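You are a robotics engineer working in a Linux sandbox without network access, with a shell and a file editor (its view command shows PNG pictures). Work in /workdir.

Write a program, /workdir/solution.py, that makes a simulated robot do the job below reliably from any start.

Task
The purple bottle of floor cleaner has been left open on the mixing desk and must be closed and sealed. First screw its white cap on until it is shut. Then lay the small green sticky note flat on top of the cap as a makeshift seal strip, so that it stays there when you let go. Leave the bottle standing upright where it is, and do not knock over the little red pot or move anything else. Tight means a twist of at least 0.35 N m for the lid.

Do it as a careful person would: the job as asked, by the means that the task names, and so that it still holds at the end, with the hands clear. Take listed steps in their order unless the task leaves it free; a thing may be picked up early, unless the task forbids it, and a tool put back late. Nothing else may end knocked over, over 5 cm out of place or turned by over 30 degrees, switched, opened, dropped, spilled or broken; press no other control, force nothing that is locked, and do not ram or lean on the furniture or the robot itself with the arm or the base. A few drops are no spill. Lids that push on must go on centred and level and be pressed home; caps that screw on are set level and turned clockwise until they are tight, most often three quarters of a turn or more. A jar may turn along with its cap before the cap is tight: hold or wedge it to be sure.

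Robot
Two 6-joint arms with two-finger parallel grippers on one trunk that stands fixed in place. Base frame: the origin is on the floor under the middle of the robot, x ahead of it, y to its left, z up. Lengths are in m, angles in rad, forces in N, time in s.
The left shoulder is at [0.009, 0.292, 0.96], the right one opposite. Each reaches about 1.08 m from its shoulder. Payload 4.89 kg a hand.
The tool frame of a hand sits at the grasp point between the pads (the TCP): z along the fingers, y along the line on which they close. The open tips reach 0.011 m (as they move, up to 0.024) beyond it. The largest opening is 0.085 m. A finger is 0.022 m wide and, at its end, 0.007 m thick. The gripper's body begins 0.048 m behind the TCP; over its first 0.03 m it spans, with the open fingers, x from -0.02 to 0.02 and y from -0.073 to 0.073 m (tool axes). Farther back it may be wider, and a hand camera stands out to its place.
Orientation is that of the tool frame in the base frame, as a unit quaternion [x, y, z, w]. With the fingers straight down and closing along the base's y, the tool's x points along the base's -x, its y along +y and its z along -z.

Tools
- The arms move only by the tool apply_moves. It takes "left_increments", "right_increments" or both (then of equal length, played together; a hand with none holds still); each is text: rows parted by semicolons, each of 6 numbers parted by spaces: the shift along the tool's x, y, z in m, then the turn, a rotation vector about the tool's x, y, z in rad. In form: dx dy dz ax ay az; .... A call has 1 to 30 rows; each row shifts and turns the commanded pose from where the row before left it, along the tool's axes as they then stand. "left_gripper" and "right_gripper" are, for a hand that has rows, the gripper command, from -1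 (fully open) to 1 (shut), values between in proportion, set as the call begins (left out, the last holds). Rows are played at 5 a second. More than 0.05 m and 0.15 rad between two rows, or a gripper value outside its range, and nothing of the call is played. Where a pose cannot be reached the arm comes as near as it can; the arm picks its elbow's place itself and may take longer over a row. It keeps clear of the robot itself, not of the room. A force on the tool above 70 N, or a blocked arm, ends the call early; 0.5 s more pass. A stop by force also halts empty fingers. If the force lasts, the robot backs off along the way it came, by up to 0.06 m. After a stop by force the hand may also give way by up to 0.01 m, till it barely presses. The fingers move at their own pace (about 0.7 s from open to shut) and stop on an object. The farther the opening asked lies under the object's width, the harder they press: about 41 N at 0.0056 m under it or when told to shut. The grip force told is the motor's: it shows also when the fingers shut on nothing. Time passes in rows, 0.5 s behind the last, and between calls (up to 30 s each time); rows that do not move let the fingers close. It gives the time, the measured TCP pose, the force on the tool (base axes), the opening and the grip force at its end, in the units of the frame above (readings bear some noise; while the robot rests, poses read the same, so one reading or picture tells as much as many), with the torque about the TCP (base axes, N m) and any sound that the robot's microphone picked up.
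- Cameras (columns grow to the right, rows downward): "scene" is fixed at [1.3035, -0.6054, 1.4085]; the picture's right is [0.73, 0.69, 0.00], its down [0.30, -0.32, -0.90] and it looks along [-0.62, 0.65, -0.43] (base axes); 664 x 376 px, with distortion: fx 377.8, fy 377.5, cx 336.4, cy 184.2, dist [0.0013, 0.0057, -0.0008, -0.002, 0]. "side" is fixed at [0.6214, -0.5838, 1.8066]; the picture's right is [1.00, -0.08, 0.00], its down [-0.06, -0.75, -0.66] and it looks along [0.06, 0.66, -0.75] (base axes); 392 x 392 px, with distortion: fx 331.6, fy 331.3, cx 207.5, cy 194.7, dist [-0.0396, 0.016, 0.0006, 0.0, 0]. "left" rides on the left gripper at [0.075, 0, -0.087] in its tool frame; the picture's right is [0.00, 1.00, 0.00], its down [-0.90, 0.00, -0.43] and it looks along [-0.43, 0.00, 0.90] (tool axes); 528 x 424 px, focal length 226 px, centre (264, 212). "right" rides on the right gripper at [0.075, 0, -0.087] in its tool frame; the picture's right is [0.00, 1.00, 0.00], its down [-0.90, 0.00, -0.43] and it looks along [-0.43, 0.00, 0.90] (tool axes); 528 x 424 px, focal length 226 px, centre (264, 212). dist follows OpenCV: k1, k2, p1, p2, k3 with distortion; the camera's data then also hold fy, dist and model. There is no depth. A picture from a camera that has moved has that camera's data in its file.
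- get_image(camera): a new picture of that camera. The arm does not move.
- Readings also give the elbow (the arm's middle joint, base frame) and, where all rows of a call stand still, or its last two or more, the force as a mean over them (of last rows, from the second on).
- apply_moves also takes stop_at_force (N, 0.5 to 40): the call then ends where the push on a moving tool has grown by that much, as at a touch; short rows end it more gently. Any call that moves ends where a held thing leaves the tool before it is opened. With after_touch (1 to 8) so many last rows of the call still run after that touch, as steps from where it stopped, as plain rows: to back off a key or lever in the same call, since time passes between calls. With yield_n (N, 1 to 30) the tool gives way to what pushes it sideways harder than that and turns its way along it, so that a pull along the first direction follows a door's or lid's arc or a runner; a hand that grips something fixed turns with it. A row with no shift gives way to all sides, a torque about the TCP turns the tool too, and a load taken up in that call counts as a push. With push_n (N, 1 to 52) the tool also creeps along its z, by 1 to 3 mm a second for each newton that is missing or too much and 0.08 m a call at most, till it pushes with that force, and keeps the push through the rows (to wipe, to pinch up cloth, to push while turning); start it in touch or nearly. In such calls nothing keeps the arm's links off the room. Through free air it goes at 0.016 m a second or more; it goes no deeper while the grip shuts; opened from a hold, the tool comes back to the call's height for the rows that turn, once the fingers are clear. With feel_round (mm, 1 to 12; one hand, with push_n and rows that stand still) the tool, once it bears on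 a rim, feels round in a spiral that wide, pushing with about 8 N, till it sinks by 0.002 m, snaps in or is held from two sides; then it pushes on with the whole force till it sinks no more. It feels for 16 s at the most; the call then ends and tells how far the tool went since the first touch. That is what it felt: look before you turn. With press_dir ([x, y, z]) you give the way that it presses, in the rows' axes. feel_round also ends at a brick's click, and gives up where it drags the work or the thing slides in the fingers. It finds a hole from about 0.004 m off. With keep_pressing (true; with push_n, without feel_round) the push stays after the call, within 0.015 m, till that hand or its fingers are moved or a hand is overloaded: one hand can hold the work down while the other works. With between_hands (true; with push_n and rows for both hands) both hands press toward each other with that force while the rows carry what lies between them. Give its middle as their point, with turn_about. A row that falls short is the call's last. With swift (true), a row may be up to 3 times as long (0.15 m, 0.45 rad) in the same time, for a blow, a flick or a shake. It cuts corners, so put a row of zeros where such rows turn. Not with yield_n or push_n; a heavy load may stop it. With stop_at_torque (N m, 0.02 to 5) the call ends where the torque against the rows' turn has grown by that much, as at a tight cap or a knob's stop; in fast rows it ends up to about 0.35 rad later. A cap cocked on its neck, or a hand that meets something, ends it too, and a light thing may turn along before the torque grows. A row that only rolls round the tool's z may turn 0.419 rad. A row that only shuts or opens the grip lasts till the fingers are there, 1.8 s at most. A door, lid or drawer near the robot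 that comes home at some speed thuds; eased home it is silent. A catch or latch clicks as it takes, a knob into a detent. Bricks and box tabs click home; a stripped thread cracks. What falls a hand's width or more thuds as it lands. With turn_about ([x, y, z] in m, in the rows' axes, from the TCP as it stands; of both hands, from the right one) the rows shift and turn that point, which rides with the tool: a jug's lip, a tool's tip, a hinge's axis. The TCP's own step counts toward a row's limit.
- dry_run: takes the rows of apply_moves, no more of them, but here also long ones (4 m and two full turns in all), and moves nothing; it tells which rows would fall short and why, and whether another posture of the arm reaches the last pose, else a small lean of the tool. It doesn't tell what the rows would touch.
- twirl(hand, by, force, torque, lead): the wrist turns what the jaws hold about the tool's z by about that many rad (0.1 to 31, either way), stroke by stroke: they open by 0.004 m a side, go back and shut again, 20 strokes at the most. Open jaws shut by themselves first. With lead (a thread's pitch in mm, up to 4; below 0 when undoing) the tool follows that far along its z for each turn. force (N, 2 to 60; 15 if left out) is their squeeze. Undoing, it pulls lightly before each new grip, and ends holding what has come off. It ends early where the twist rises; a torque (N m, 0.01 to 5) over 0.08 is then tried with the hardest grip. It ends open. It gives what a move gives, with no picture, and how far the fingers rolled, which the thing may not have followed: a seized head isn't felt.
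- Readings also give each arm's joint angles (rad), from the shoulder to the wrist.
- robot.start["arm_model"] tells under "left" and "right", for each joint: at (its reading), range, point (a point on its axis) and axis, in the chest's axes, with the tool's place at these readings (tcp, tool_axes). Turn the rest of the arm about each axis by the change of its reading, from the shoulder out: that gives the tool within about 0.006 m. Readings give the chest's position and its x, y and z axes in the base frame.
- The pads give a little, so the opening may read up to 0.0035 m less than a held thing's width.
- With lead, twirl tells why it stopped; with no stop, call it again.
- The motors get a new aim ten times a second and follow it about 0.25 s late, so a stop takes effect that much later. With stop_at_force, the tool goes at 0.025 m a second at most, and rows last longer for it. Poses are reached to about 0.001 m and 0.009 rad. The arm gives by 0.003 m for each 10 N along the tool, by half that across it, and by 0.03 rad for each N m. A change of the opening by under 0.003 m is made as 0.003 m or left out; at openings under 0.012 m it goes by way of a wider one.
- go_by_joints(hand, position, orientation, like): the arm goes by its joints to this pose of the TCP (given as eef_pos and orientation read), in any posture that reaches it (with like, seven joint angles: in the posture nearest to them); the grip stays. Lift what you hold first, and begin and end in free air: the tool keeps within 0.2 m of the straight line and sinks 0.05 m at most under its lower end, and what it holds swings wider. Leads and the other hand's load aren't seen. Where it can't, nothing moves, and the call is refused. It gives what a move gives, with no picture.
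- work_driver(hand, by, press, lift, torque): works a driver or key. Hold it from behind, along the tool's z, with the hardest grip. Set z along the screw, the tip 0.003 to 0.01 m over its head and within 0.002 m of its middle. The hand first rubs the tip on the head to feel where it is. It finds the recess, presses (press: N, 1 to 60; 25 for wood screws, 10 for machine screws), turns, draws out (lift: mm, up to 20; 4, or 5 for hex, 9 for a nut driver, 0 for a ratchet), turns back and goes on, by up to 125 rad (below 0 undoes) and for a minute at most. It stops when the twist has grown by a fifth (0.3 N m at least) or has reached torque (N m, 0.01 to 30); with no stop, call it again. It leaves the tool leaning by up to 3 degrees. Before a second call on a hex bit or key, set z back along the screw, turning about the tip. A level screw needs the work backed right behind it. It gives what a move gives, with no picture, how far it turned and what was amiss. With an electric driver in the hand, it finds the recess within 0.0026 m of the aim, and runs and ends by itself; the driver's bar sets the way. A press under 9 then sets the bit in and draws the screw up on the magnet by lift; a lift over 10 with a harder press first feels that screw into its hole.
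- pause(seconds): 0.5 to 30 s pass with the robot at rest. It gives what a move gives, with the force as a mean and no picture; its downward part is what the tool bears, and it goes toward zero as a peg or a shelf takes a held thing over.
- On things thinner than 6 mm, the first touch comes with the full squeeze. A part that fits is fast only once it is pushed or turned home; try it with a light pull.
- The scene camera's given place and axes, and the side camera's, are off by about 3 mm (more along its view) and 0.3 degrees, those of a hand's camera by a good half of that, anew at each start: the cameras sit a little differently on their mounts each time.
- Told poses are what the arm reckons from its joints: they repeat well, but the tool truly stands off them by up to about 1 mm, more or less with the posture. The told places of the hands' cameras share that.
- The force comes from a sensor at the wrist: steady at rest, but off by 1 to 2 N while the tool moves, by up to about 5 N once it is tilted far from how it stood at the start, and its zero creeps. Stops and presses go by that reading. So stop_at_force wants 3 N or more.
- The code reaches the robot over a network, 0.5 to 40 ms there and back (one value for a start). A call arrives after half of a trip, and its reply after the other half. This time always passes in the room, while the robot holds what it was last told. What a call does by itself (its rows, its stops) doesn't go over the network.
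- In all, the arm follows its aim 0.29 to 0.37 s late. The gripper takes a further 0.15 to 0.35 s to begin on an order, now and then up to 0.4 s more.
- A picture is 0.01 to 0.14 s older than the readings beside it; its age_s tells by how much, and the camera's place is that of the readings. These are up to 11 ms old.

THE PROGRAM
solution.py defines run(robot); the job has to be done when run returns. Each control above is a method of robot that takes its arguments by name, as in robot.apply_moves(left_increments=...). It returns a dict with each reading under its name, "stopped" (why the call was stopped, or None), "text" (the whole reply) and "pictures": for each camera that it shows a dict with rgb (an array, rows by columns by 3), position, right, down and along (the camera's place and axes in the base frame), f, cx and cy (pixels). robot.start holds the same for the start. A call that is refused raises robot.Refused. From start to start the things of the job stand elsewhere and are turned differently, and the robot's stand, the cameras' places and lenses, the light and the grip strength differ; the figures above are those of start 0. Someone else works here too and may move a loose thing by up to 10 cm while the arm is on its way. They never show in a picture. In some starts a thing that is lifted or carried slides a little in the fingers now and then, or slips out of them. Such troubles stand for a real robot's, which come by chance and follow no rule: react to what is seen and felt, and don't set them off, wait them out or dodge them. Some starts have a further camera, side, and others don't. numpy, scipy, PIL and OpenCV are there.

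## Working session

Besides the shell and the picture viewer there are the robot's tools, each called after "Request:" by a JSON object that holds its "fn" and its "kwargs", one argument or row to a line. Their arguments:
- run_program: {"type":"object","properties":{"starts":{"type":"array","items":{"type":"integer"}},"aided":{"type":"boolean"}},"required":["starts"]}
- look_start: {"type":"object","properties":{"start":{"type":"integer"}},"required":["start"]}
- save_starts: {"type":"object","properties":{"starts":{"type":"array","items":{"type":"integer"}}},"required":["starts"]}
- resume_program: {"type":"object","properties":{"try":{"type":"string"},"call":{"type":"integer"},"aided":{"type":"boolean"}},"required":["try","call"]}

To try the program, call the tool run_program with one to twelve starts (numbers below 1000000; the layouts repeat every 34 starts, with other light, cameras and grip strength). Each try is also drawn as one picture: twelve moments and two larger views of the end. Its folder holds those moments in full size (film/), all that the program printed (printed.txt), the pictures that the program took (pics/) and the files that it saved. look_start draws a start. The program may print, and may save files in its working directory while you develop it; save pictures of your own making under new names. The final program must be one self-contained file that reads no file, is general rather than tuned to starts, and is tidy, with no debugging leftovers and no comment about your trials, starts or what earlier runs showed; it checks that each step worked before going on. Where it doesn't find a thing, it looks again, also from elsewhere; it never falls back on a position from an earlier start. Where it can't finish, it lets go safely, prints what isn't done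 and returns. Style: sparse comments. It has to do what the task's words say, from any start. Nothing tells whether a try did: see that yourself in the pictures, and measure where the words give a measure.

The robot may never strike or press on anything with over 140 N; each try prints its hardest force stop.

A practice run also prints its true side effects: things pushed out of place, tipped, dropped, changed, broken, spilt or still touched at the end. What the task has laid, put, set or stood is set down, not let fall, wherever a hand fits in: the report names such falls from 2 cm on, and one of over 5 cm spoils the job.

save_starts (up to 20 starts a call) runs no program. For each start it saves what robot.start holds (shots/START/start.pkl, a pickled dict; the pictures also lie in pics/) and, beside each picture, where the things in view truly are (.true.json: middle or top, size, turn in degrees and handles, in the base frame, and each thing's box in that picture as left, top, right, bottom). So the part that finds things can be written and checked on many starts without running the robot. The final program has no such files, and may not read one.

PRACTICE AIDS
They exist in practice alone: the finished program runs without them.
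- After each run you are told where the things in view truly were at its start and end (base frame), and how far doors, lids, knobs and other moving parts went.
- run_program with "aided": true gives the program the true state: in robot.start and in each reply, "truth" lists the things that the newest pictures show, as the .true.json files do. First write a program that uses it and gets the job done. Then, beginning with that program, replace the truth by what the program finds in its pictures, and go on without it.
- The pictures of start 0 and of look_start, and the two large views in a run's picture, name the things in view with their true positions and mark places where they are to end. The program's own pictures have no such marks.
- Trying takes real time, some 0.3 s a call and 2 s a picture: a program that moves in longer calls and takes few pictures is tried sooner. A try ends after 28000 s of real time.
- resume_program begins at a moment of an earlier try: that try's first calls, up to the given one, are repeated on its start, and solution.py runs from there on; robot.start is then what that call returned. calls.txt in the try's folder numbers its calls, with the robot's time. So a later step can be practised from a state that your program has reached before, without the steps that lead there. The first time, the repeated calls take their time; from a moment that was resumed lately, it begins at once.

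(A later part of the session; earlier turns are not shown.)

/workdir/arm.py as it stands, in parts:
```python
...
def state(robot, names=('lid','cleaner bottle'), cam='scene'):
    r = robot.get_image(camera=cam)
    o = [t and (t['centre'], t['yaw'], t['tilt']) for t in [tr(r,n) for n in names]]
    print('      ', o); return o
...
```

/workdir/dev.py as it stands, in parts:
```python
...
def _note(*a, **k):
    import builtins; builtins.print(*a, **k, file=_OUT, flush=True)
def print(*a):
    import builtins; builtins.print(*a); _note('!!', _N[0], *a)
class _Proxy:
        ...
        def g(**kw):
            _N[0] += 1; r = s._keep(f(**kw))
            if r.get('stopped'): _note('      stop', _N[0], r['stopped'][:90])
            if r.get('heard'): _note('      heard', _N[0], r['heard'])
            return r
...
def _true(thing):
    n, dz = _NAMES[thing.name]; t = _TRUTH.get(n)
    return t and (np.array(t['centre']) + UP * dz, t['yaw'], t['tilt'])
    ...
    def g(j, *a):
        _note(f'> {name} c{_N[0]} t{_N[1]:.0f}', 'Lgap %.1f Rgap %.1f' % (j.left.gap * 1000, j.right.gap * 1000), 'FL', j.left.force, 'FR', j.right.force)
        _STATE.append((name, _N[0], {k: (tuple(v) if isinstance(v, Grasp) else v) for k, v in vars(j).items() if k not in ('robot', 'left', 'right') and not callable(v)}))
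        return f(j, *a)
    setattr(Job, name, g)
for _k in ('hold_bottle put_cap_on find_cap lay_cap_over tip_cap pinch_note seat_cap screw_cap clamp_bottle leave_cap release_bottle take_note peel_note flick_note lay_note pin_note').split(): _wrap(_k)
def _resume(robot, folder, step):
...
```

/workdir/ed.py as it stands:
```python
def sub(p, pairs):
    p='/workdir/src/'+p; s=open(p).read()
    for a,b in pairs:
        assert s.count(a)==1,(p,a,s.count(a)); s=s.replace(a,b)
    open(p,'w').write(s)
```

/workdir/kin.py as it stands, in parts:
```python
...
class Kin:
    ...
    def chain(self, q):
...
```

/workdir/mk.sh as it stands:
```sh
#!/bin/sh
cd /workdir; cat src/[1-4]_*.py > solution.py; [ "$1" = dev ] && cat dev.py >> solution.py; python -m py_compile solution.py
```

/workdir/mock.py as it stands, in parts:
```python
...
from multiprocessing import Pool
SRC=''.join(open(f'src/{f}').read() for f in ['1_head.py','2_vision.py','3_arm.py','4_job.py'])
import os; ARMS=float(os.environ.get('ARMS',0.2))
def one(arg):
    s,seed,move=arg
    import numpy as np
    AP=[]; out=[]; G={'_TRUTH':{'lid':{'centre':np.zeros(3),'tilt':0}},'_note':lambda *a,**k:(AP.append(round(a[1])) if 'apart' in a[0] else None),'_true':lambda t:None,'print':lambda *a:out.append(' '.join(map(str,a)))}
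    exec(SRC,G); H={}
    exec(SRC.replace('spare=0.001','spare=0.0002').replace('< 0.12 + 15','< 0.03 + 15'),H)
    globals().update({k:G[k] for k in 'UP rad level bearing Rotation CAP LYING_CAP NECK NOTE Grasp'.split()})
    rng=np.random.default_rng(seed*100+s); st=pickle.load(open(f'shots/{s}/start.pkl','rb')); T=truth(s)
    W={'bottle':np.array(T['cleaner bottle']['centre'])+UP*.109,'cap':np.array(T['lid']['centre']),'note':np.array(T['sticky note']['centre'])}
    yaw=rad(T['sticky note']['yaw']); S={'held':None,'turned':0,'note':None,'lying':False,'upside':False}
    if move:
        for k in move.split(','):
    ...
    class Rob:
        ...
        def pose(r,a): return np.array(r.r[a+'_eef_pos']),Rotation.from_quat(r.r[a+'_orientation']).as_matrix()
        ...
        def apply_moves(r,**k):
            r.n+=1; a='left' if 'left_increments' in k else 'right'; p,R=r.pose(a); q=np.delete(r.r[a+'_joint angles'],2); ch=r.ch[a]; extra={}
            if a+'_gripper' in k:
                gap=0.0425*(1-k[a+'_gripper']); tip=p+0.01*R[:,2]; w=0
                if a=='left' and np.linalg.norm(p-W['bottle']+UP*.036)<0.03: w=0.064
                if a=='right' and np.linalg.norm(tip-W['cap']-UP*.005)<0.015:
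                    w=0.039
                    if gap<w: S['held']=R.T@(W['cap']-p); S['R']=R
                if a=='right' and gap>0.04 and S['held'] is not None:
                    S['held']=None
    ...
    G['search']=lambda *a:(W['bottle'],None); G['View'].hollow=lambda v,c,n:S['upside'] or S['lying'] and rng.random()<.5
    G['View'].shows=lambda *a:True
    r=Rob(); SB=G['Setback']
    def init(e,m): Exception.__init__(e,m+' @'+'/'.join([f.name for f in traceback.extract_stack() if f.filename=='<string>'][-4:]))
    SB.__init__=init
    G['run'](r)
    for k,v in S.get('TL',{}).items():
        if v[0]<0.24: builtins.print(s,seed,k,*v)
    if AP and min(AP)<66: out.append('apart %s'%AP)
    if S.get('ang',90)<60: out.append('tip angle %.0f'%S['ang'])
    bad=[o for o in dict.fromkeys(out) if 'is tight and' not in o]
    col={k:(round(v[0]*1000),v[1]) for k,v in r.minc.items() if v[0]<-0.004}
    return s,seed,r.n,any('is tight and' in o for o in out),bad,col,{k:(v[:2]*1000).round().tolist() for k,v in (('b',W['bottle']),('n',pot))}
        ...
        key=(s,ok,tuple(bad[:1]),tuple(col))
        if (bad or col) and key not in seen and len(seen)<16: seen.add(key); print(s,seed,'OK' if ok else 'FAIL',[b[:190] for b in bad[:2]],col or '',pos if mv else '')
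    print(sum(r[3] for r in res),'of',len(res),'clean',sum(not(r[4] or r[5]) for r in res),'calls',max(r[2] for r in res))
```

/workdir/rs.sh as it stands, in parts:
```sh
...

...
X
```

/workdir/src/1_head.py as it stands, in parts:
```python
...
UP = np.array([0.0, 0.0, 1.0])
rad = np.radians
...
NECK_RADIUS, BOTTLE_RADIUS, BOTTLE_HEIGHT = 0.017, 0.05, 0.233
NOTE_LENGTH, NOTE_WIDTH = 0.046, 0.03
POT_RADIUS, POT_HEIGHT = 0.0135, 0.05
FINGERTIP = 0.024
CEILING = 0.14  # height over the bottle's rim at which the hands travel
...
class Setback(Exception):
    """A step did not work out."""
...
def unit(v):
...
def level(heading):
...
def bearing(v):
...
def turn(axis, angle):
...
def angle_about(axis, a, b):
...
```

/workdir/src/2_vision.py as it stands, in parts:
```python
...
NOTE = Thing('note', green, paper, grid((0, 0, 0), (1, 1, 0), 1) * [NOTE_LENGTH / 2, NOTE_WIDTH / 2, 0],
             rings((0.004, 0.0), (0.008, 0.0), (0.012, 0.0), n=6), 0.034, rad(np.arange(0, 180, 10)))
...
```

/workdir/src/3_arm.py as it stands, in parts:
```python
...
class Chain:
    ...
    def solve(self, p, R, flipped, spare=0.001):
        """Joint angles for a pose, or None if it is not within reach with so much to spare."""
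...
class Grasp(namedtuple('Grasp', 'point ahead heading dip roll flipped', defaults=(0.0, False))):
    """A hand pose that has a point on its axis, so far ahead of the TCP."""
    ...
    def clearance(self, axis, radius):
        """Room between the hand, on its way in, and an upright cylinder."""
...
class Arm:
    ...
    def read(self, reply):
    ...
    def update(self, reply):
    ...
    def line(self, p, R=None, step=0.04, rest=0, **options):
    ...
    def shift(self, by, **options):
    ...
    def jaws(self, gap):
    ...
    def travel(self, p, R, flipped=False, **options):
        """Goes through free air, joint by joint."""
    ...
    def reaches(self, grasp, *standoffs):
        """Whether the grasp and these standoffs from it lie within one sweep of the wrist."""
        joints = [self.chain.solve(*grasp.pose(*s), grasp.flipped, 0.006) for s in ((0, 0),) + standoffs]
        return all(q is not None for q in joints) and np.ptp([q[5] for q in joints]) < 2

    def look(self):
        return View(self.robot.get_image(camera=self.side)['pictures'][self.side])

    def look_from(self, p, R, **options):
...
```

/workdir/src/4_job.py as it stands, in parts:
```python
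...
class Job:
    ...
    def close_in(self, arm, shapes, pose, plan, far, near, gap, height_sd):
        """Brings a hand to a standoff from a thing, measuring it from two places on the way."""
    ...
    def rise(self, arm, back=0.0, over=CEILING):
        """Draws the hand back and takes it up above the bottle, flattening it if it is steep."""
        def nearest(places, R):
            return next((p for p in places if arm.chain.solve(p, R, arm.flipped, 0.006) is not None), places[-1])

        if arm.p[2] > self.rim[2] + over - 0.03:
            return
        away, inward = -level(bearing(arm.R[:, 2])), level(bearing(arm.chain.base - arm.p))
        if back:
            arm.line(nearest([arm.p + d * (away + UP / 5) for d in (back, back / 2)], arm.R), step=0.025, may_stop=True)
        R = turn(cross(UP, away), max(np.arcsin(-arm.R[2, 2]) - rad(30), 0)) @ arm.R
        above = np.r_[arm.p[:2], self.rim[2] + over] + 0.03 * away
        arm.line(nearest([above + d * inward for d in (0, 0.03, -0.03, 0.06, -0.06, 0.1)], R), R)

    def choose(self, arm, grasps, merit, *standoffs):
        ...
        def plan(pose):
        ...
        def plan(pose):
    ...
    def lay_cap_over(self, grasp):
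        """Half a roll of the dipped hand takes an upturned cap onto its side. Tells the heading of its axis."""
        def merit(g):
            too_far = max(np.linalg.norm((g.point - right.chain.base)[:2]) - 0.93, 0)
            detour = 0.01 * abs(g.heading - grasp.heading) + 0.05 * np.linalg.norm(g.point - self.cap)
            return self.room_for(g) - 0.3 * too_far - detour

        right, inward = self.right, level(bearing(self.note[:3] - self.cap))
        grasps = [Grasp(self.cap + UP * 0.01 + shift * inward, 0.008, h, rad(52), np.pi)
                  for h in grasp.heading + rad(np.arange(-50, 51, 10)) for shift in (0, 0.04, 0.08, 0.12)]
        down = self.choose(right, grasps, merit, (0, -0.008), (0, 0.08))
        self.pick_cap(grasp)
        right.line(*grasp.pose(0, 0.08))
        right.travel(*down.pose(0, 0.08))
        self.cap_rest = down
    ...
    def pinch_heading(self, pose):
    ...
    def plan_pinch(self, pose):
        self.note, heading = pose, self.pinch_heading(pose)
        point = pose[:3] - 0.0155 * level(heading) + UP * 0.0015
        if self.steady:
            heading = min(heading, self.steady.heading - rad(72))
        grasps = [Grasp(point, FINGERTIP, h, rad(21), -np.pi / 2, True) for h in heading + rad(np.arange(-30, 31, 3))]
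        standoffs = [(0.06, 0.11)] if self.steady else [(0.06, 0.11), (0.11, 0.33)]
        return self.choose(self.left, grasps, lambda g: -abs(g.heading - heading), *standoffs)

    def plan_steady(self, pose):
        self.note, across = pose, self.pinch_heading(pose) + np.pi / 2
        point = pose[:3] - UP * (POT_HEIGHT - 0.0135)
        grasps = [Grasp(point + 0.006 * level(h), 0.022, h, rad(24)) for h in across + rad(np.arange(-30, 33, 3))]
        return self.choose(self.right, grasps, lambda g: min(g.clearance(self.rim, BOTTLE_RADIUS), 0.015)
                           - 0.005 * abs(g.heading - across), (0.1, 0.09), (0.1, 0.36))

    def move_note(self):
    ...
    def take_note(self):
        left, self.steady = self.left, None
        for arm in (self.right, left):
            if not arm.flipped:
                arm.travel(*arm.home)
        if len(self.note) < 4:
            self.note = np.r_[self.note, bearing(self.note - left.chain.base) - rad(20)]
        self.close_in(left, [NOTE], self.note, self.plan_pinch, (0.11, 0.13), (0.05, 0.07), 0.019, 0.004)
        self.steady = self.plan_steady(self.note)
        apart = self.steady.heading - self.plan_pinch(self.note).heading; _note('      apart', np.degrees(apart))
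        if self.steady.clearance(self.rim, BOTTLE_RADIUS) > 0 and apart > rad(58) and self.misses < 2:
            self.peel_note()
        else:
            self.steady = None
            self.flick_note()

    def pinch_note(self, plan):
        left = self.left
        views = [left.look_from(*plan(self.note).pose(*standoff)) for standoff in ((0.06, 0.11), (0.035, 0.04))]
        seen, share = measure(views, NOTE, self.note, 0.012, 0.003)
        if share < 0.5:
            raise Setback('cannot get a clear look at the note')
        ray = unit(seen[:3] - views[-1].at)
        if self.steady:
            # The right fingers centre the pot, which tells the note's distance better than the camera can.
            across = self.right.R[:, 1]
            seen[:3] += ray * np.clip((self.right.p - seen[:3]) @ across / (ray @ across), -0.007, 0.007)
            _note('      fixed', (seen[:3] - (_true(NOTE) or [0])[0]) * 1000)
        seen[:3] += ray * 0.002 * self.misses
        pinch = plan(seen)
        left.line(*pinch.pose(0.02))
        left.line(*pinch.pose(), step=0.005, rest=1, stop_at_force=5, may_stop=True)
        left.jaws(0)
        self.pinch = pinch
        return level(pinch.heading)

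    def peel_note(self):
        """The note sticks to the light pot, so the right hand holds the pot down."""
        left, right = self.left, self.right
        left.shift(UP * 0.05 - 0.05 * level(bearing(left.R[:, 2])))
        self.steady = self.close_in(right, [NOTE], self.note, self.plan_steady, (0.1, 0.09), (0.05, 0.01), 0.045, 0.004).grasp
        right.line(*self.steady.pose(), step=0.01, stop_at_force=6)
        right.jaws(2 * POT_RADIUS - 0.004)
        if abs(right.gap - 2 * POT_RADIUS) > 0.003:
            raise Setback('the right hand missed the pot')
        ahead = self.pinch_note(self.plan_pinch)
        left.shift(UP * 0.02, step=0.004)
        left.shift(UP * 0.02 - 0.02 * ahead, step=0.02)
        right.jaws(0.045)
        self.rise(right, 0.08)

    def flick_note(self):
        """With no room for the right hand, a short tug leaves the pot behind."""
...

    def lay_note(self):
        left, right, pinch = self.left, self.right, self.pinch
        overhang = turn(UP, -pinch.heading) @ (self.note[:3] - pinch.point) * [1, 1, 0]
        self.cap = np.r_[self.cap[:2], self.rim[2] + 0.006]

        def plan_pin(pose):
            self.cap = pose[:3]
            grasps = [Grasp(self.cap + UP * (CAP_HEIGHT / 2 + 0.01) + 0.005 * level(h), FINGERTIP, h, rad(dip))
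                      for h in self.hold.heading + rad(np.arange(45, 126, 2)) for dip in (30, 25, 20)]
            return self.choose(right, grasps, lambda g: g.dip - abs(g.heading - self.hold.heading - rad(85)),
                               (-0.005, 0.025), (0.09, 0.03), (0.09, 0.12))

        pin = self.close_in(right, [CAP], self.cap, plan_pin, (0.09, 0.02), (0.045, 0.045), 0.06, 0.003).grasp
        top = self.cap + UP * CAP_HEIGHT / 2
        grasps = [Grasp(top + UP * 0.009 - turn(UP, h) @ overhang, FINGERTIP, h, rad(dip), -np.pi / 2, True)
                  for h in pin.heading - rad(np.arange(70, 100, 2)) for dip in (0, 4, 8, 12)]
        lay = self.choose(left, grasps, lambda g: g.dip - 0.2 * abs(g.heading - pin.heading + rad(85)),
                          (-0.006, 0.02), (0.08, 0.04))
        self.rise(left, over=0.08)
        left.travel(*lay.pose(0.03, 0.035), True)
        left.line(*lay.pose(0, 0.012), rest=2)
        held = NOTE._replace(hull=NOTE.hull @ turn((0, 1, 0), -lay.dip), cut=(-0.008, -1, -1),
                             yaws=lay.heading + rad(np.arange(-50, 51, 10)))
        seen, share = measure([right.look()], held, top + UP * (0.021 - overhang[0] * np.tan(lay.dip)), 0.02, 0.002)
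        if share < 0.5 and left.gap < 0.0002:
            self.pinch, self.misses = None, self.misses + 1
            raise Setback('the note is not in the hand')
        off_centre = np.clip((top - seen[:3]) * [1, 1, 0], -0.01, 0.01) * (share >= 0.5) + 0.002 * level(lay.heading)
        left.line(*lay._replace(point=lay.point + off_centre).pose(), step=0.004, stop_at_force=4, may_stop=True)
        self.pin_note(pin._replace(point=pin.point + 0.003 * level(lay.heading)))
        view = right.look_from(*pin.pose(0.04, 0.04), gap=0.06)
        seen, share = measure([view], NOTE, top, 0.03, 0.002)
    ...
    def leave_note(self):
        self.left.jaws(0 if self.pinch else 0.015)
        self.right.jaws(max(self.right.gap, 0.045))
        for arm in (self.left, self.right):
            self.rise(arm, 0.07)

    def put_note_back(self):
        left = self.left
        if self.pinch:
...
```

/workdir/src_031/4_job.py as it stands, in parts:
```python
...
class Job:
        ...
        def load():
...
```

```bash
cd /workdir && cp -r src src_040 && python - <<'E'
from ed import sub
sub('4_job.py',[
('''        self.note, heading = pose, self.pinch_heading(pose)
        point = pose[:3] - 0.0155 * level(heading) + UP * 0.0015
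        if self.steady:
            heading = min(heading, self.steady.heading - rad(72))
        grasps = [Grasp(point, FINGERTIP, h, rad(21), -np.pi / 2, True) for h in heading + rad(np.arange(-30, 31, 3))]
        standoffs = [(0.06, 0.11)] if self.steady else [(0.06, 0.11), (0.11, 0.33)]
''','''        self.note, heading = pose, self.pinch_heading(pose)
        if self.steady:
            heading = np.clip(self.steady.heading - rad(72), heading - rad(35), heading)
        grasps = [Grasp(pose[:3] - OVERHANG * level(h) + UP * 0.0015, FINGERTIP, h, rad(21), -np.pi / 2, True)
                  for h in heading + rad(np.arange(-30, 31, 3))]
        standoffs = [(0.06, 0.11), (0.1, 0.12) if self.steady else (0.11, 0.33)]
'''),
('''        self.note, across = pose, self.pinch_heading(pose) + np.pi / 2
        point = pose[:3] - UP * (POT_HEIGHT - 0.0135)
        grasps = [Grasp(point + 0.006 * level(h), 0.022, h, rad(24)) for h in across + rad(np.arange(-30, 33, 3))]
        return self.choose(self.right, grasps, lambda g: min(g.clearance(self.rim, BOTTLE_RADIUS), 0.015)
                           - 0.005 * abs(g.heading - across), (0.1, 0.09), (0.1, 0.36))
''','''        def merit(g):
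            skew = abs(g.heading - across)
            return min(g.clearance(self.rim, BOTTLE_RADIUS), 0.015) - 0.005 * skew - 0.025 * max(skew - rad(30), 0)

        self.note, across = pose, self.pinch_heading(pose) + np.pi / 2
        point = pose[:3] - UP * (POT_HEIGHT - 0.0135)
        grasps = [Grasp(point + 0.006 * level(h), 0.022, h, rad(24)) for h in across + rad(np.arange(-63, 46, 3))]
        grasp = self.choose(self.right, grasps, merit, (0.1, 0.09), (0.1, 0.36))
        if grasp.clearance(self.rim, BOTTLE_RADIUS) < -0.015:
            raise Setback('the bottle is in the way of the pot')
        return grasp
'''),
('''        self.steady = self.plan_steady(self.note)
        apart = self.steady.heading - self.plan_pinch(self.note).heading; _note('      apart', np.degrees(apart))
        if self.steady.clearance(self.rim, BOTTLE_RADIUS) > 0 and apart > rad(58) and self.misses < 2:
            self.peel_note()
        else:
            self.steady = None
            self.flick_note()

    def pinch_note(self, plan):
        left = self.left
        views = [left.look_from(*plan(self.note).pose(*standoff)) for standoff in ((0.06, 0.11), (0.035, 0.04))]
''','''        self.steady = self.plan_steady(self.note)
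        left.line(*self.plan_pinch(self.note).pose(0.1, 0.12))
        self.steady_pot(); _note('      apart', np.degrees(self.steady.heading - self.plan_pinch(self.note).heading), np.degrees(self.steady.heading - self.pinch_heading(self.note)) - 90, self.steady.clearance(self.rim, BOTTLE_RADIUS))
        self.pinch_note()
        left.shift(UP * 0.02, step=0.004)
        left.shift(UP * 0.02 - 0.02 * level(self.pinch.heading), step=0.02)
        self.right.jaws(0.045)
        self.rise(self.right, 0.08)

    def steady_pot(self):
        """The note sticks to the light pot, so the right hand holds the pot down."""
        right = self.right
        self.steady = self.close_in(right, [NOTE], self.note, self.plan_steady, (0.1, 0.09), (0.05, 0.01), 0.045, 0.004).grasp
        right.line(*self.steady.pose(), step=0.01, stop_at_force=6)
        right.jaws(2 * POT_RADIUS - 0.004)
        if abs(right.gap - 2 * POT_RADIUS) > 0.003:
            raise Setback('the right hand missed the pot')

    def pinch_note(self):
        left, right, pinch = self.left, self.right, self.plan_pinch(self.note)
        views = [left.look_from(*pinch.pose(*standoff)) for standoff in ((0.06, 0.11), (0.035, 0.04))]
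'''),
('''        ray = unit(seen[:3] - views[-1].at)
        if self.steady:
            # The right fingers centre the pot, which tells the note's distance better than the camera can.
            across = self.right.R[:, 1]
            seen[:3] += ray * np.clip((self.right.p - seen[:3]) @ across / (ray @ across), -0.007, 0.007)
            _note('      fixed', (seen[:3] - (_true(NOTE) or [0])[0]) * 1000)
        seen[:3] += ray * 0.002 * self.misses
        pinch = plan(seen)
''','''        # The right fingers centre the pot, which tells the note's distance better than the camera can.
        ray, across = unit(seen[:3] - views[-1].at), right.R[:, 1]
        seen[:3] += ray * (np.clip((right.p - seen[:3]) @ across / (ray @ across), -0.007, 0.007) + 0.002 * self.misses); _note('      fixed', (seen[:3] - (_true(NOTE) or [0])[0]) * 1000)
        pinch = self.plan_pinch(seen)
'''),
('''        self.pinch = pinch
        return level(pinch.heading)
''','''        self.pinch = pinch
'''),
('''        left, right, pinch = self.left, self.right, self.pinch
        overhang = turn(UP, -pinch.heading) @ (self.note[:3] - pinch.point) * [1, 1, 0]
        self.cap = np.r_[self.cap[:2], self.rim[2] + 0.006]

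        def plan_pin(pose):
''','''        left, right = self.left, self.right
        self.cap = np.r_[self.cap[:2], self.rim[2] + 0.006]

        def merit(g):
            # With its wrist close to the shoulder, the right elbow swings into the left one's way.
            cramped = max(0.27 - np.linalg.norm((g.pose(0.21)[0] - right.chain.base)[:2]), 0)
            return g.dip - abs(g.heading - self.hold.heading - rad(85)) - 10 * cramped

        def plan_pin(pose):
'''),
('''            return self.choose(right, grasps, lambda g: g.dip - abs(g.heading - self.hold.heading - rad(85)),
                               (-0.005, 0.025), (0.09, 0.03), (0.09, 0.12))
''','''            return self.choose(right, grasps, merit, (-0.005, 0.025), (0.09, 0.03), (0.09, 0.12))
'''),
('top + UP * 0.009 - turn(UP, h) @ overhang,','top + UP * 0.009 - OVERHANG * level(h),'),
('overhang[0] * np.tan','OVERHANG * np.tan'),
])
s=open('src/4_job.py').read()
a=s.index('    def peel_note'); b=s.index('    def lay_note'); s=s[:a]+s[b:]
open('src/4_job.py','w').write(s)
sub('1_head.py',[("NOTE_LENGTH, NOTE_WIDTH = 0.046, 0.03\n","NOTE_LENGTH, NOTE_WIDTH = 0.046, 0.03\nOVERHANG = 0.0155  # from the fingertips that hold the note to its middle\n")])
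d=open('dev.py').read().replace('peel_note flick_note','steady_pot'); open('dev.py','w').write(d)
m=open('mock.py').read().replace("AP.append(round(a[1]))","AP.append((round(a[1]),round(a[2]),round(a[3]*1000)))").replace("if AP and min(AP)<66:","if AP and (min(AP)[0]<66 or abs(AP[0][1])>31 or AP[0][2]<5):"); open('mock.py','w').write(m)
E
ARMS=0.18 python mock.py all 3; TL=1 python mock.py 27,6 1 | awk '$4<0.21'
```

```text
6 0 FAIL ["OOR left q[-0.26  0.83  1.12 -1.14 -0.37  0.05] None ['retry', 'move_note', 'take_note', 'line']", 'Setback: the left hand fell short of its place @move_note/take_note/line/play']  
6 1 FAIL ["OOR left q[-0.3   0.72  1.27 -1.05 -0.37  0.11] None ['take_note', 'pinch_note', 'look_from', 'line']", 'Setback: the left hand fell short of its place @pinch_note/look_from/line/play'] {'arms': (-11, [0, 5, 'close_in', 'look_from', 'line']), 'rbottle': (-57, ['move_note', 'take_note', 'travel'])} 
6 2 FAIL ["OOR left q[-0.3   0.72  1.26 -1.06 -0.37  0.09] None ['take_note', 'pinch_note', 'look_from', 'line']", 'Setback: the left hand fell short of its place @pinch_note/look_from/line/play'] {'arms': (-13, [0, 5, 'close_in', 'look_from', 'line']), 'rbottle': (-59, ['move_note', 'take_note', 'travel'])} 
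9 0 OK ['apart [(72, -32, 25)]']  
13 0 OK ['apart [(72, -32, 23)]']  
13 1 OK ['apart [(72, -34, 32)]']  
13 2 OK ['apart [(72, -33, 22)]']  
27 0 OK [] {'arms': (-137, [5, 0, 'leave_note', 'rise', 'line'])} 
28 0 OK ['apart [(72, -36, 18)]']  
28 2 OK ['apart [(72, -35, 23)]']  
99 of 102 clean 90 calls 272
```

```bash
cd /workdir && cat > x5.py <<'E'
import pickle
exec(''.join(open(f'src/{f}').read() for f in ['1_head.py','2_vision.py','3_arm.py']))
np.set_printoptions(precision=2,suppress=True,linewidth=200)
class Rb: start=pickle.load(open('shots/6/start.pkl','rb'))
A=Arm(Rb,'right'); L=Arm(Rb,'left')
print(L.chain.limits.T, A.chain.limits.T)
n=np.array([.735,.113,.894])
for fl in (True,False):
 for roll in (-1,1):
  for h in (-45,-60,-70,-80,-90):
    g=Grasp(n-0.0155*level(rad(h)),FINGERTIP,rad(h),rad(21),roll*np.pi/2,fl)
    print(fl,roll,h,*[L.chain.solve(*g.pose(*s),fl,0.0001) for s in((0,0),(0.035,0.04),(0.06,0.11),(0.1,0.12))])
E
python x5.py
```

```text
[[-2.97 -1.66  0.03 -1.15 -2.97 -3.05]
 [ 2.97  1.95  2.86  4.76  2.97  3.05]] [[-2.97 -1.66  0.03 -1.15 -2.97 -3.05]
 [ 2.97  1.95  2.86  4.76  2.97  3.05]]
True -1 -45 [-0.03  0.56  1.68  0.16 -0.83  1.21] [-0.08  0.45  1.74  0.08 -0.78  1.17] [-0.13  0.33  1.71 -0.09 -0.74  1.14] [-0.2   0.26  1.79 -0.13 -0.68  1.07]
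True -1 -60 [-0.1   0.71  1.46 -0.16 -0.55  0.9 ] [-0.16  0.63  1.49 -0.28 -0.51  0.81] [-0.21  0.54  1.46 -0.47 -0.48  0.73] [-0.29  0.51  1.51 -0.58 -0.43  0.58]
True -1 -70 [-0.13  0.86  1.24 -0.52 -0.42  0.56] [-0.19  0.8   1.27 -0.68 -0.4   0.42] [-0.23  0.73  1.24 -0.89 -0.38  0.31] [-0.31  0.71  1.28 -1.04 -0.37  0.11]
True -1 -80 [-0.14  1.04  1.   -1.01 -0.37  0.1 ] None None None
True -1 -90 None [-0.19  1.15  0.8   4.64 -0.41 -0.49] [-0.22  1.07  0.79  4.48 -0.43 -0.57] [-0.28  1.06  0.81  4.39 -0.46 -0.68]
True 1 -45 [-0.03  0.56  1.68  0.16 -0.83 -1.93] [-0.08  0.45  1.74  0.08 -0.78 -1.97] [-0.13  0.33  1.71 -0.09 -0.74 -2.  ] [-0.2   0.26  1.79 -0.13 -0.68 -2.07]
True 1 -60 [-0.1   0.71  1.46 -0.16 -0.55 -2.25] [-0.16  0.63  1.49 -0.28 -0.51 -2.33] [-0.21  0.54  1.46 -0.47 -0.48 -2.41] [-0.29  0.51  1.51 -0.58 -0.43 -2.56]
True 1 -70 [-0.13  0.86  1.24 -0.52 -0.42 -2.58] [-0.19  0.8   1.27 -0.68 -0.4  -2.72] [-0.23  0.73  1.24 -0.89 -0.38 -2.83] [-0.31  0.71  1.28 -1.04 -0.37 -3.03]
True 1 -80 [-0.14  1.04  1.   -1.01 -0.37 -3.04] None None None
True 1 -90 None [-0.19  1.15  0.8   4.64 -0.41  2.66] [-0.22  1.07  0.79  4.48 -0.43  2.57] [-0.28  1.06  0.81  4.39 -0.46  2.46]
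False -1 -45 [-0.03  0.76  2.01  3.83  0.83 -1.93] [-0.08  0.63  2.11  3.77  0.78 -1.97] [-0.13  0.42  2.17  3.6   0.74 -2.  ] [-0.2   0.33  2.26  3.55  0.68 -2.07]
False -1 -60 [-0.1   0.76  1.93  3.5   0.55 -2.25] [-0.16  0.62  2.02  3.38  0.51 -2.33] [-0.21  0.43  2.05  3.15  0.48 -2.41] [-0.29  0.34  2.12  3.    0.43 -2.56]
False -1 -70 [-0.13  0.73  1.87  3.12  0.43 -2.58] [-0.19  0.6   1.93  2.92  0.4  -2.72] [-0.23  0.42  1.93  2.64  0.38 -2.83] [-0.31  0.34  1.96  2.41  0.37 -3.03]
False -1 -80 [-0.14  0.7   1.77  2.56  0.37 -3.04] None [-0.24  0.45  1.73  2.03  0.37  2.97] [-0.3   0.42  1.71  1.81  0.39  2.8 ]
False -1 -90 [-0.13  0.71  1.59  1.96  0.39  2.78] [-0.19  0.64  1.55  1.74  0.41  2.66] [-0.22  0.55  1.47  1.5   0.43  2.57] [-0.28  0.55  1.42  1.35  0.46  2.46]
False 1 -45 [-0.03  0.76  2.01  3.83  0.83  1.21] [-0.08  0.63  2.11  3.77  0.78  1.17] [-0.13  0.42  2.17  3.6   0.74  1.14] [-0.2   0.33  2.26  3.55  0.68  1.07]
False 1 -60 [-0.1   0.76  1.93  3.5   0.55  0.9 ] [-0.16  0.62  2.02  3.38  0.51  0.81] [-0.21  0.43  2.05  3.15  0.48  0.73] [-0.29  0.34  2.12  3.    0.43  0.58]
False 1 -70 [-0.13  0.73  1.87  3.12  0.43  0.56] [-0.19  0.6   1.93  2.92  0.4   0.42] [-0.23  0.42  1.93  2.64  0.38  0.31] [-0.31  0.34  1.96  2.41  0.37  0.11]
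False 1 -80 [-0.14  0.7   1.77  2.56  0.37  0.1 ] [-0.2   0.58  1.78  2.31  0.37 -0.06] [-0.24  0.45  1.73  2.03  0.37 -0.17] [-0.3   0.42  1.71  1.81  0.39 -0.35]
False 1 -90 [-0.13  0.71  1.59  1.96  0.39 -0.36] [-0.19  0.64  1.55  1.74  0.41 -0.49] [-0.22  0.55  1.47  1.5   0.43 -0.57] [-0.28  0.55  1.42  1.35  0.46 -0.68]
```

```bash
cd /workdir && python - <<'E'
from ed import sub
sub('3_arm.py',[("np.ptp([q[5] for q in joints]) < 2","np.ptp(joints, axis=0).max() < 2")])
sub('4_job.py',[
("        standoffs = [(0.06, 0.11), (0.1, 0.12) if self.steady else (0.11, 0.33)]\n","        standoffs = [(0.06, 0.11)] if self.steady else [(0.06, 0.11), (0.11, 0.33)]\n"),
("left.line(*self.plan_pinch(self.note).pose(0.1, 0.12))","left.line(*self.plan_pinch(self.note).pose(0.06, 0.11))"),
("            if not arm.flipped:\n                arm.travel(*arm.home)\n","            self.rise(arm, 0.07)\n            if not arm.flipped:\n                arm.travel(*arm.home)\n"),
("(0.05, 0.01), 0.045, 0.004)","(0.05, 0.01), 0.042, 0.004)"),
("self.right.jaws(0.045)\n        self.rise","self.right.jaws(0.04)\n        self.rise"),
("max(self.right.gap, 0.045)","max(self.right.gap, 0.04)"),
])
E
ARMS=0.18 python mock.py all 3; TL=1 python mock.py 27,6 1 | awk '$4<0.2'
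```

```text
6 0 FAIL ["OOR left q[-0.26  0.64  1.3  -1.13 -0.37  0.08] None ['move_note', 'lay_note', 'rise', 'line']", 'Setback: the left hand fell short of its place @lay_note/rise/line/play'] {'arms': (-60, [0, 5, 'take_note', 'rise', 'line'])} 
6 1 FAIL ["OOR left q[-0.25  0.62  1.31 -1.07 -0.37  0.15] None ['move_note', 'lay_note', 'rise', 'line']", 'Setback: the left hand fell short of its place @lay_note/rise/line/play'] {'arms': (-58, [0, 5, 'take_note', 'rise', 'line'])} 
6 2 FAIL ["OOR left q[-0.26  0.62  1.32 -1.07 -0.37  0.15] None ['move_note', 'lay_note', 'rise', 'line']", 'Setback: the left hand fell short of its place @lay_note/rise/line/play'] {'arms': (-58, [0, 5, 'take_note', 'rise', 'line'])} 
9 0 OK ['apart [(72, -32, 25)]']  
13 0 OK ['apart [(72, -32, 23)]']  
13 1 OK ['apart [(72, -34, 32)]']  
13 2 OK ['apart [(72, -33, 22)]']  
27 0 OK [] {'arms': (-137, [5, 0, 'leave_note', 'rise', 'line'])} 
28 0 OK ['apart [(72, -36, 18)]']  
28 2 OK ['apart [(72, -35, 23)]']  
99 of 102 clean 90 calls 272
27 0 screw_cap/try_stroke/sweep 0.196 0 0 [-73, 15]
27 0 screw_cap/line 0.194 0 0 [-73, 15]
27 0 screw_cap/sweep 0.194 0 0 [-73, 15]
27 0 screw_cap/jaws/wait 0.195 0 0 [-73, 15]
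27 0 lay_note/travel 0.141 5 0 [-57, 28]
27 0 lay_note/travel/line 0.138 5 0 [-56, 28]
27 0 lay_note/line 0.151 5 0 [-56, 28]
27 0 lay_note/pin_note/line 0.169 5 0 [-56, 28]
27 0 lay_note/pin_note/shift/line 0.146 5 0 [-56, 28]
27 0 lay_note/pin_note/press/wait 0.181 5 0 [-56, 28]
27 0 lay_note/pin_note/rise/line 0.146 5 0 [-56, 28]
27 0 lay_note/look_from/line 0.108 5 0 [-56, 28]
27 0 leave_note/jaws/wait 0.108 5 0 [-56, 28]
27 0 leave_note/rise/line 0.043 5 0 [-56, 28]
6 0 take_note/steady_pot/close_in/travel 0.173 0 5 [-71, -19]
6 0 take_note/steady_pot/close_in/travel/line 0.152 0 5 [-71, -18]
6 0 take_note/steady_pot/close_in/look_from/line 0.143 0 5 [-71, -18]
6 0 take_note/rise/line 0.12 0 5 [-74, -18]
6 0 lay_note/close_in/travel 0.151 0 5 [-74, -18]
```

```bash
cd /workdir && cat > x4.py <<'E'
import pickle
exec(''.join(open(f'src/{f}').read() for f in ['1_head.py','2_vision.py','3_arm.py']))
np.set_printoptions(precision=3,suppress=True,linewidth=200)
class Rb: start=pickle.load(open('runs/040_start163/state.pkl','rb'))['start']
A=Arm(Rb,'right'); L=Arm(Rb,'left')
cap=np.array([.471,-.484,1.084])
def skel(c,q):
    R,t=np.eye(3),np.zeros(3); P=[]
    for i,(axis,point,angle) in enumerate(zip(c.axes,c.points,q-c.q0)):
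        if i==2: P.append(R@(c.points[1]+c.upper)+t)
        if i==3: P.append(R@(c.points[2]+c.fore)+t)
        if i: P.append(R@point+t)
        m=turn(axis,angle); R,t=R@m,t+R@(point-m@point)
    P=np.array(P[:-1]+[R@(c.p0-c.tool*c.R0[:,2])+t]); u=np.linspace(0,1,12)[:,None]
    return np.vstack([P[i]+u*(P[i+1]-P[i]) for i in range(len(P)-1)])
def dist(ql,qr):
    D=np.linalg.norm(skel(L.chain,ql)[:,None]-skel(A.chain,qr)[None],axis=2); ij=np.unravel_index(D.argmin(),D.shape); return round(D.min()*1000),int(ij[0]//12),int(ij[1]//12)
if __name__=='__main__':
  for dip in (30,45,60):
    for h in range(-5,36,8):
        g=Grasp(cap+UP*.022,FINGERTIP,rad(h),rad(dip)); qs=[A.chain.solve(*g.pose(*s),False,0.006) for s in((0,0),(0.045,0.045),(0.09,0.02))]
        if any(q is None for q in qs): continue
        o=[]
        for ap in (75,85,98):
            l=Grasp(cap+UP*.021-0.0155*level(rad(h-ap)),FINGERTIP,rad(h-ap),rad(12),-np.pi/2,True); ql=[L.chain.solve(*l.pose(*s),True,0.006) for s in((0,0.012),(0.03,0.035),(0.12,0.1))]
            o.append(None if any(q is None for q in ql) else [dist(q,qs[1]) for q in ql])
        print(dip,h,o)
E
python x4.py
```

```text
30 19 [[(148, 5, 0), (134, 5, 0), (94, 5, 0)], [(167, 0, 1), (176, 5, 0), (146, 5, 0)], [(168, 0, 1), (185, 0, 1), (230, 5, 0)]]
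30 27 [[(119, 5, 0), (102, 5, 0), (53, 5, 0)], [(154, 5, 0), (141, 5, 0), (103, 5, 0)], [(211, 5, 0), (206, 5, 0), (190, 5, 0)]]
30 35 [None, [(125, 5, 0), (109, 5, 0), (67, 5, 0)], [(180, 5, 0), (172, 5, 0), (154, 5, 0)]]
45 19 [[(168, 0, 0), (175, 5, 0), (145, 5, 0)], [(179, 0, 0), (195, 0, 0), (205, 5, 0)], [(197, 0, 0), (204, 0, 0), (263, 0, 0)]]
45 27 [[(149, 5, 0), (135, 5, 0), (92, 5, 0)], [(185, 5, 0), (175, 5, 0), (147, 5, 0)], [(219, 0, 0), (230, 0, 0), (234, 5, 0)]]
45 35 [None, [(149, 5, 0), (135, 5, 0), (96, 5, 0)], [(202, 5, 0), (196, 5, 0), (182, 5, 0)]]
60 -5 [[(280, 4, 4), (291, 4, 4), (328, 0, 0)], None, None]
60 3 [[(257, 0, 0), (262, 0, 0), (307, 0, 0)], [(277, 0, 0), (282, 0, 0), (312, 0, 0)], None]
60 11 [[(235, 0, 0), (242, 0, 0), (252, 5, 0)], [(253, 0, 0), (257, 0, 0), (303, 0, 0)], None]
60 19 [[(212, 5, 0), (205, 5, 0), (186, 5, 0)], [(243, 0, 0), (250, 0, 0), (251, 5, 0)], [(265, 0, 0), (268, 0, 0), (308, 0, 0)]]
60 27 [[(175, 5, 0), (164, 5, 0), (127, 5, 0)], [(211, 5, 0), (205, 5, 0), (188, 5, 0)], [(263, 0, 0), (269, 0, 0), (276, 5, 0)]]
60 35 [None, [(173, 5, 0), (162, 5, 0), (130, 5, 0)], [(226, 5, 0), (222, 5, 0), (216, 5, 0)]]
```

```bash
cd /workdir && python - <<'E'
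from ed import sub
sub('4_job.py',[
('''        def nearest(places, R):
            return next((p for p in places if arm.chain.solve(p, R, arm.flipped, 0.006) is not None), places[-1])

''',''),
('''            arm.line(nearest([arm.p + d * (away + UP / 5) for d in (back, back / 2)], arm.R), step=0.025, may_stop=True)
''','''            poses = [(arm.p + d * (away + UP / 5), arm.R) for d in (back, back / 2, 0)]
            arm.line(*arm.first_reached(poses), step=0.025, may_stop=True)
'''),
('''        arm.line(nearest([above + d * inward for d in (0, 0.03, -0.03, 0.06, -0.06, 0.1)], R), R)
''','''        arm.line(*arm.first_reached([(above + d * inward, turn(UP, share * angle_about(UP, away, inward)) @ R)
                                     for share in (0, 0.4) for d in (0, 0.03, -0.03, 0.06, -0.06, 0.1)]))
'''),
("self.rise(self.right, 0.08)\n\n    def steady_pot","self.rise(self.right, 0.045)\n\n    def steady_pot"),
('''            cramped = max(0.27 - np.linalg.norm((g.pose(0.21)[0] - right.chain.base)[:2]), 0)
            return g.dip - abs(g.heading - self.hold.heading - rad(85)) - 10 * cramped
''','''            wrist = g.pose(right.chain.tool * np.cos(g.dip))[0]
            cramped = max(0.29 - np.linalg.norm((wrist - right.chain.base)[:2]), 0)
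            return -abs(g.heading - self.hold.heading - rad(85)) - 0.5 * abs(g.dip - rad(30)) - 10 * cramped
'''),
("for dip in (30, 25, 20)]","for dip in (20, 25, 30, 45, 55)]"),
])
sub('3_arm.py',[('''    def look(self):''','''    def first_reached(self, poses):
        joints = (self.chain.solve(*pose, self.flipped, 0.006) for pose in poses)
        return next((pose for pose, q in zip(poses, joints) if q is not None and np.abs(q - self.q).max() < 2), poses[-1])

    def look(self):''')])
m=open('mock.py').read()
m=m.replace("    if S.get('ang',90)<60","    if os.environ.get('PIN'): out.append('pin %s'%S.get('pin'))\n    if S.get('ang',90)<60").replace("r.n+=1; a=","S.update(pin=[round(np.degrees(x)) for x in(bearing(r.pose('right')[1][:,2]),np.arcsin(-r.pose('right')[1][2,2]),bearing(r.pose('left')[1][:,2]),np.arcsin(-r.pose('left')[1][2,2]))]) if k.get('push_n')==7 else 0; r.n+=1; a=").replace("len(seen)<16","len(seen)<40")
open('mock.py','w').write(m)
E
ARMS=0.18 python mock.py all 3; TL=1 python mock.py 27,6 1 | awk '$4<0.2'; PIN=1 python mock.py all 1 | cut -c1-60 | paste - - -
```

```text
6 0 OK ['apart [(54, -62, -3)]'] {'arms': (-42, [0, 5, 'take_note', 'rise', 'line'])} 
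6 1 OK ['apart [(54, -62, 1)]'] {'arms': (-41, [0, 5, 'take_note', 'rise', 'line'])} 
6 2 OK ['apart [(54, -62, -1)]'] {'arms': (-40, [0, 5, 'take_note', 'rise', 'line'])} 
9 0 OK ['apart [(72, -32, 25)]']  
13 0 OK ['apart [(72, -32, 23)]']  
13 1 OK ['apart [(72, -34, 32)]']  
13 2 OK ['apart [(72, -33, 22)]']  
27 0 OK [] {'arms': (-55, [5, 0, 'leave_note', 'rise', 'line'])} 
28 0 OK ['apart [(72, -36, 18)]']  
28 2 OK ['apart [(72, -35, 23)]']  
102 of 102 clean 90 calls 272
27 0 screw_cap/try_stroke/sweep 0.196 0 0 [-73, 15]
27 0 screw_cap/line 0.194 0 0 [-73, 15]
27 0 screw_cap/sweep 0.194 0 0 [-73, 15]
27 0 screw_cap/jaws/wait 0.195 0 0 [-73, 15]
27 0 leave_note/rise/line 0.125 5 0 [-72, 12]
6 0 take_note/steady_pot/close_in/travel 0.173 0 5 [-71, -19]
6 0 take_note/steady_pot/close_in/travel/line 0.152 0 5 [-71, -18]
6 0 take_note/steady_pot/close_in/look_from/line 0.143 0 5 [-71, -18]
6 0 take_note/rise/line 0.138 0 5 [-74, -18]
6 0 lay_note/close_in/travel 0.165 0 5 [-74, -18]
0 0 OK ['pin [56, 25, -28, 12]']  	1 0 OK ['pin [53, 30, -31, 12]']  	2 0 OK ['pin [50, 20, -34, 4]']  
3 0 OK ['pin [49, 30, -35, 12]']  	4 0 OK ['pin [53, 30, -31, 12]']  	5 0 OK ['pin [48, 30, -36, 12]']  
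6 0 OK ['apart [(54, -62, -3)]', 'pin [45, 30, -39, 12]'] {'	7 0 OK ['pin [60, 30, -24, 12]']  	8 0 OK ['pin [48, 30, -36, 12]']  
9 0 OK ['apart [(72, -32, 25)]', 'pin [49, 30, -35, 12]']  	10 0 OK ['pin [49, 30, -35, 12]']  	11 0 OK ['pin [46, 30, -38, 12]']  
12 0 OK ['pin [47, 30, -37, 12]']  	13 0 OK ['apart [(72, -32, 23)]', 'pin [49, 30, -35, 12]']  	14 0 OK ['pin [56, 30, -28, 12]']  
15 0 OK ['pin [49, 30, -35, 8]']  	16 0 OK ['pin [58, 30, -26, 12]']  	17 0 OK ['pin [55, 30, -29, 12]']  
18 0 OK ['pin [54, 30, -30, 12]']  	19 0 OK ['pin [45, 30, -39, 12]']  	20 0 OK ['pin [57, 30, -27, 12]']  
21 0 OK ['pin [58, 30, -26, 12]']  	22 0 OK ['pin [44, 30, -40, 12]']  	23 0 OK ['pin [49, 30, -35, 12]']  
24 0 OK ['pin [54, 30, -30, 12]']  	25 0 OK ['pin [52, 30, -32, 12]']  	26 0 OK ['pin [44, 30, -40, 12]']  
27 0 OK ['pin [12, 55, -72, 12]'] {'arms': (-75, [5, 0, 'lea	28 0 OK ['apart [(72, -36, 18)]', 'pin [48, 30, -36, 12]']  	29 0 OK ['pin [49, 30, -35, 12]']  
30 0 OK ['pin [44, 30, -40, 12]']  	31 0 OK ['pin [54, 30, -30, 12]']  	32 0 OK ['pin [48, 30, -36, 12]']  
33 0 OK ['pin [55, 30, -29, 12]']  	34 of 34 clean 0 calls 248	
```

```bash
cd /workdir && ./rs.sh 040_start74 take_note 147 '
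after(j, "steady_pot", "left"); after(j, "pinch_note", "left"); after(j, "take_note", "left")
j.retry(j.move_note, j.leave_note); j.attempt(j.leave_note)
'
```

```text
(no output)
```

Request:
{"fn": "resume_program", "kwargs": {
  "try": "040_start74",
  "call": 147,
  "aided": true
}}

```text
start 74: the program ran to its end; ended at 349 s after 67 calls; force stops 0; side effects: none; picture: runs/043_start74/film.png
truly, at the start (base frame, m): cleaner bottle middle [0.689, 0.031, 0.968], turned 127.0 degrees; sticky note middle [0.735, 0.113, 0.894], turned -45.0 degrees; lid middle [0.962, -0.141, 0.853], turned -45.0 degrees
truly, at the end (base frame, m): cleaner bottle middle [0.685, 0.031, 0.968], turned 131.0 degrees; sticky note middle [0.735, 0.113, 0.894], turned -45.0 degrees; lid middle [0.685, 0.031, 1.084], turned 52.0 degrees; pad fader middle [0.783, 0.384, 0.962], slid to 0.0378 (shut 0.0, open 0.085); vocal fader middle [0.805, 0.367, 0.965], slid to 0.042 (shut 0.0, open 0.085); keys fader middle [0.76, 0.399, 0.959], slid to 0.0318 (shut 0.0, open 0.085); backing fader middle [0.82, 0.343, 0.961], slid to 0.0352 (shut 0.0, open 0.085); guitar fader middle [0.742, 0.42, 0.96], slid to 0.0335 (shut 0.0, open 0.085); reverb fader middle [0.834, 0.318, 0.956], slid to 0.025 (shut 0.0, open 0.085); bass fader middle [0.727, 0.445, 0.965], slid to 0.042 (shut 0.0, open 0.085); master fader middle [0.863, 0.308, 0.965], slid to 0.042 (shut 0.0, open 0.085); backing mute button middle [0.874, 0.397, 1.003], slid to -0.0 (shut 0.0, open 0.003); guitar mute button middle [0.797, 0.475, 1.003], slid to -0.0 (shut 0.0, open 0.003); room fader middle [0.704, 0.46, 0.961], slid to 0.0352 (shut 0.0, open 0.085); reverb mute button middle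 [0.894, 0.378, 1.003], slid to -0.0 (shut 0.0, open 0.003); master mute button middle [0.913, 0.359, 1.003], slid to -0.0 (shut 0.0, open 0.003)
truly, parts that move: reverb fader slides from 0 (shut) to 85 (open) mm: 25.5 at the start, 25 to 25.5 on the way, 25 at the end; backing fader slides from 0 (shut) to 85 (open) mm: 35.7 at the start, 35.2 to 35.7 on the way, 35.2 at the end; pad fader slides from 0 (shut) to 85 (open) mm: 38.2 at the start, 37.8 to 38.2 on the way, 37.8 at the end; keys fader slides from 0 (shut) to 85 (open) mm: 32.3 at the start, 31.8 to 32.3 on the way, 31.8 at the end; vocal fader slides from 0 (shut) to 85 (open) mm: 42.5 at the start, 42 to 42.5 on the way, 42 at the end; guitar fader slides from 0 (shut) to 85 (open) mm: 34 at the start, 33.5 to 34 on the way, 33.5 at the end; master fader slides from 0 (shut) to 85 (open) mm: 42.5 at the start, 42 to 42.5 on the way, 42 at the end; bass fader slides from 0 (shut) to 85 (open) mm: 42.5 at the start, 42 to 42.5 on the way, 42 at the end
Setback: the right hand fell short of its place
Setback: the right hand fell short of its place
Setback: the right hand fell short of its place
Setback: the right hand fell short of its place
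Setback the right hand fell short of its place
```

```bash
cd /workdir && cut -c1-200 runs/043_start74/dev.txt
```

```text
> take_note c148 t223 Lgap 85.3 Rgap 60.1 FL [-2.3 -0.6 -2.1] FR [ 0.  -0.1 -1.8]
   0 c156 note1 q1.00 err [-5.2 -1.8  1.9] tilt 0 yaw 0
   1 c158 note2 q1.00 err [-3.4 -1.   0.2] tilt 0 yaw 0
> steady_pot c159 t246 Lgap 19.2 Rgap 60.1 FL [-2.   0.5 -1.1] FR [-0.3 -0.1 -0.2]
!! 162 Setback: the right hand fell short of its place
> take_note c166 t260 Lgap 15.2 Rgap 41.8 FL [-2.  -0.6 -1.9] FR [ 0.5 -0.8 -0.5]
   2 c172 note1 q1.00 err [-6.  -1.8  2.1] tilt 0 yaw 0
   3 c174 note2 q0.99 err [-5.8 -1.5  2.2] tilt 0 yaw 0
> steady_pot c175 t277 Lgap 19.2 Rgap 41.8 FL [-1.6  0.  -1. ] FR [ 0.   0.2 -0.3]
!! 178 Setback: the right hand fell short of its place
> take_note c182 t290 Lgap 15.2 Rgap 41.8 FL [-2.5  0.2 -2. ] FR [ 0.6 -0.9 -0.4]
   4 c188 note1 q1.00 err [-7.4 -2.1  3.5] tilt 0 yaw 0
   5 c190 note2 q0.99 err [-5.2 -1.5  1.5] tilt 0 yaw 0
> steady_pot c191 t306 Lgap 19.2 Rgap 41.8 FL [-2.1  0.  -0.9] FR [ 0.1 -0.2 -0.1]
!! 194 Setback: the right hand fell short of its place
> take_note c198 t319 Lgap 15.2 Rgap 41.8 FL [-2.4 -0.3 -1.7] FR [ 0.6 -1.1  0.1]
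   6 c204 note1 q1.00 err [-6.7 -1.9  2.9] tilt 0 yaw 0
   7 c206 note2 q1.00 err [-5.2 -1.3  1.6] tilt 0 yaw 0
> steady_pot c207 t336 Lgap 19.2 Rgap 41.8 FL [-2.5  0.3 -1.5] FR [ 0.  -0.1  0.1]
!! 210 Setback: the right hand fell short of its place
!! 214 Setback the right hand fell short of its place
```

```bash
cd /workdir && python - <<'E'
from ed import sub
sub('4_job.py',[
("merit, (0.1, 0.09), (0.1, 0.36))","merit, (0.06, 0.09), (0.06, 0.36))"),
("self.plan_steady, (0.1, 0.09), (0.05, 0.01), 0.042","self.plan_steady, (0.06, 0.09), (0.05, 0.01), 0.042"),
('''        left.shift(UP * 0.02, step=0.004)
        left.shift(UP * 0.02 - 0.02 * level(self.pinch.heading), step=0.02)
        self.right.jaws(0.04)
        self.rise(self.right, 0.045)
''','''        self.peel_note()
'''),
('''    def lay_note(self):''','''    def peel_note(self):
        left, right, heading = self.left, self.right, self.pinch.heading
        # Where the arms lie close together, the right hand has no room to back out, so the left one steps aside.
        aside = np.interp(self.steady.heading - heading, rad([54, 70]), [0.045, 0])
        left.shift(UP * 0.02, step=0.004)
        left.shift(UP * 0.02 - 0.02 * level(heading) + aside * level(heading + np.pi / 2), step=0.02)
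        right.jaws(0.04)
        self.rise(right, 0.07 - aside)

    def lay_note(self):'''),
])
E
TL=1 python mock.py 6 1 | awk '$4<0.2'; ./rs.sh 040_start74 take_note 147 '
after(j, "steady_pot", "left"); after(j, "pinch_note", "left"); after(j, "peel_note", "left")
j.move_note(); j.attempt(j.leave_note)
'
```

```text
6 0 take_note/steady_pot/close_in/travel 0.199 0 5 [-71, -19]
6 0 take_note/steady_pot/close_in/travel/line 0.177 0 5 [-71, -18]
6 0 take_note/steady_pot/close_in/look_from/line 0.17 0 5 [-71, -18]
6 0 take_note/peel_note/rise/line 0.148 0 5 [-74, -18]
6 0 lay_note/close_in/travel 0.191 0 5 [-74, -18]
```

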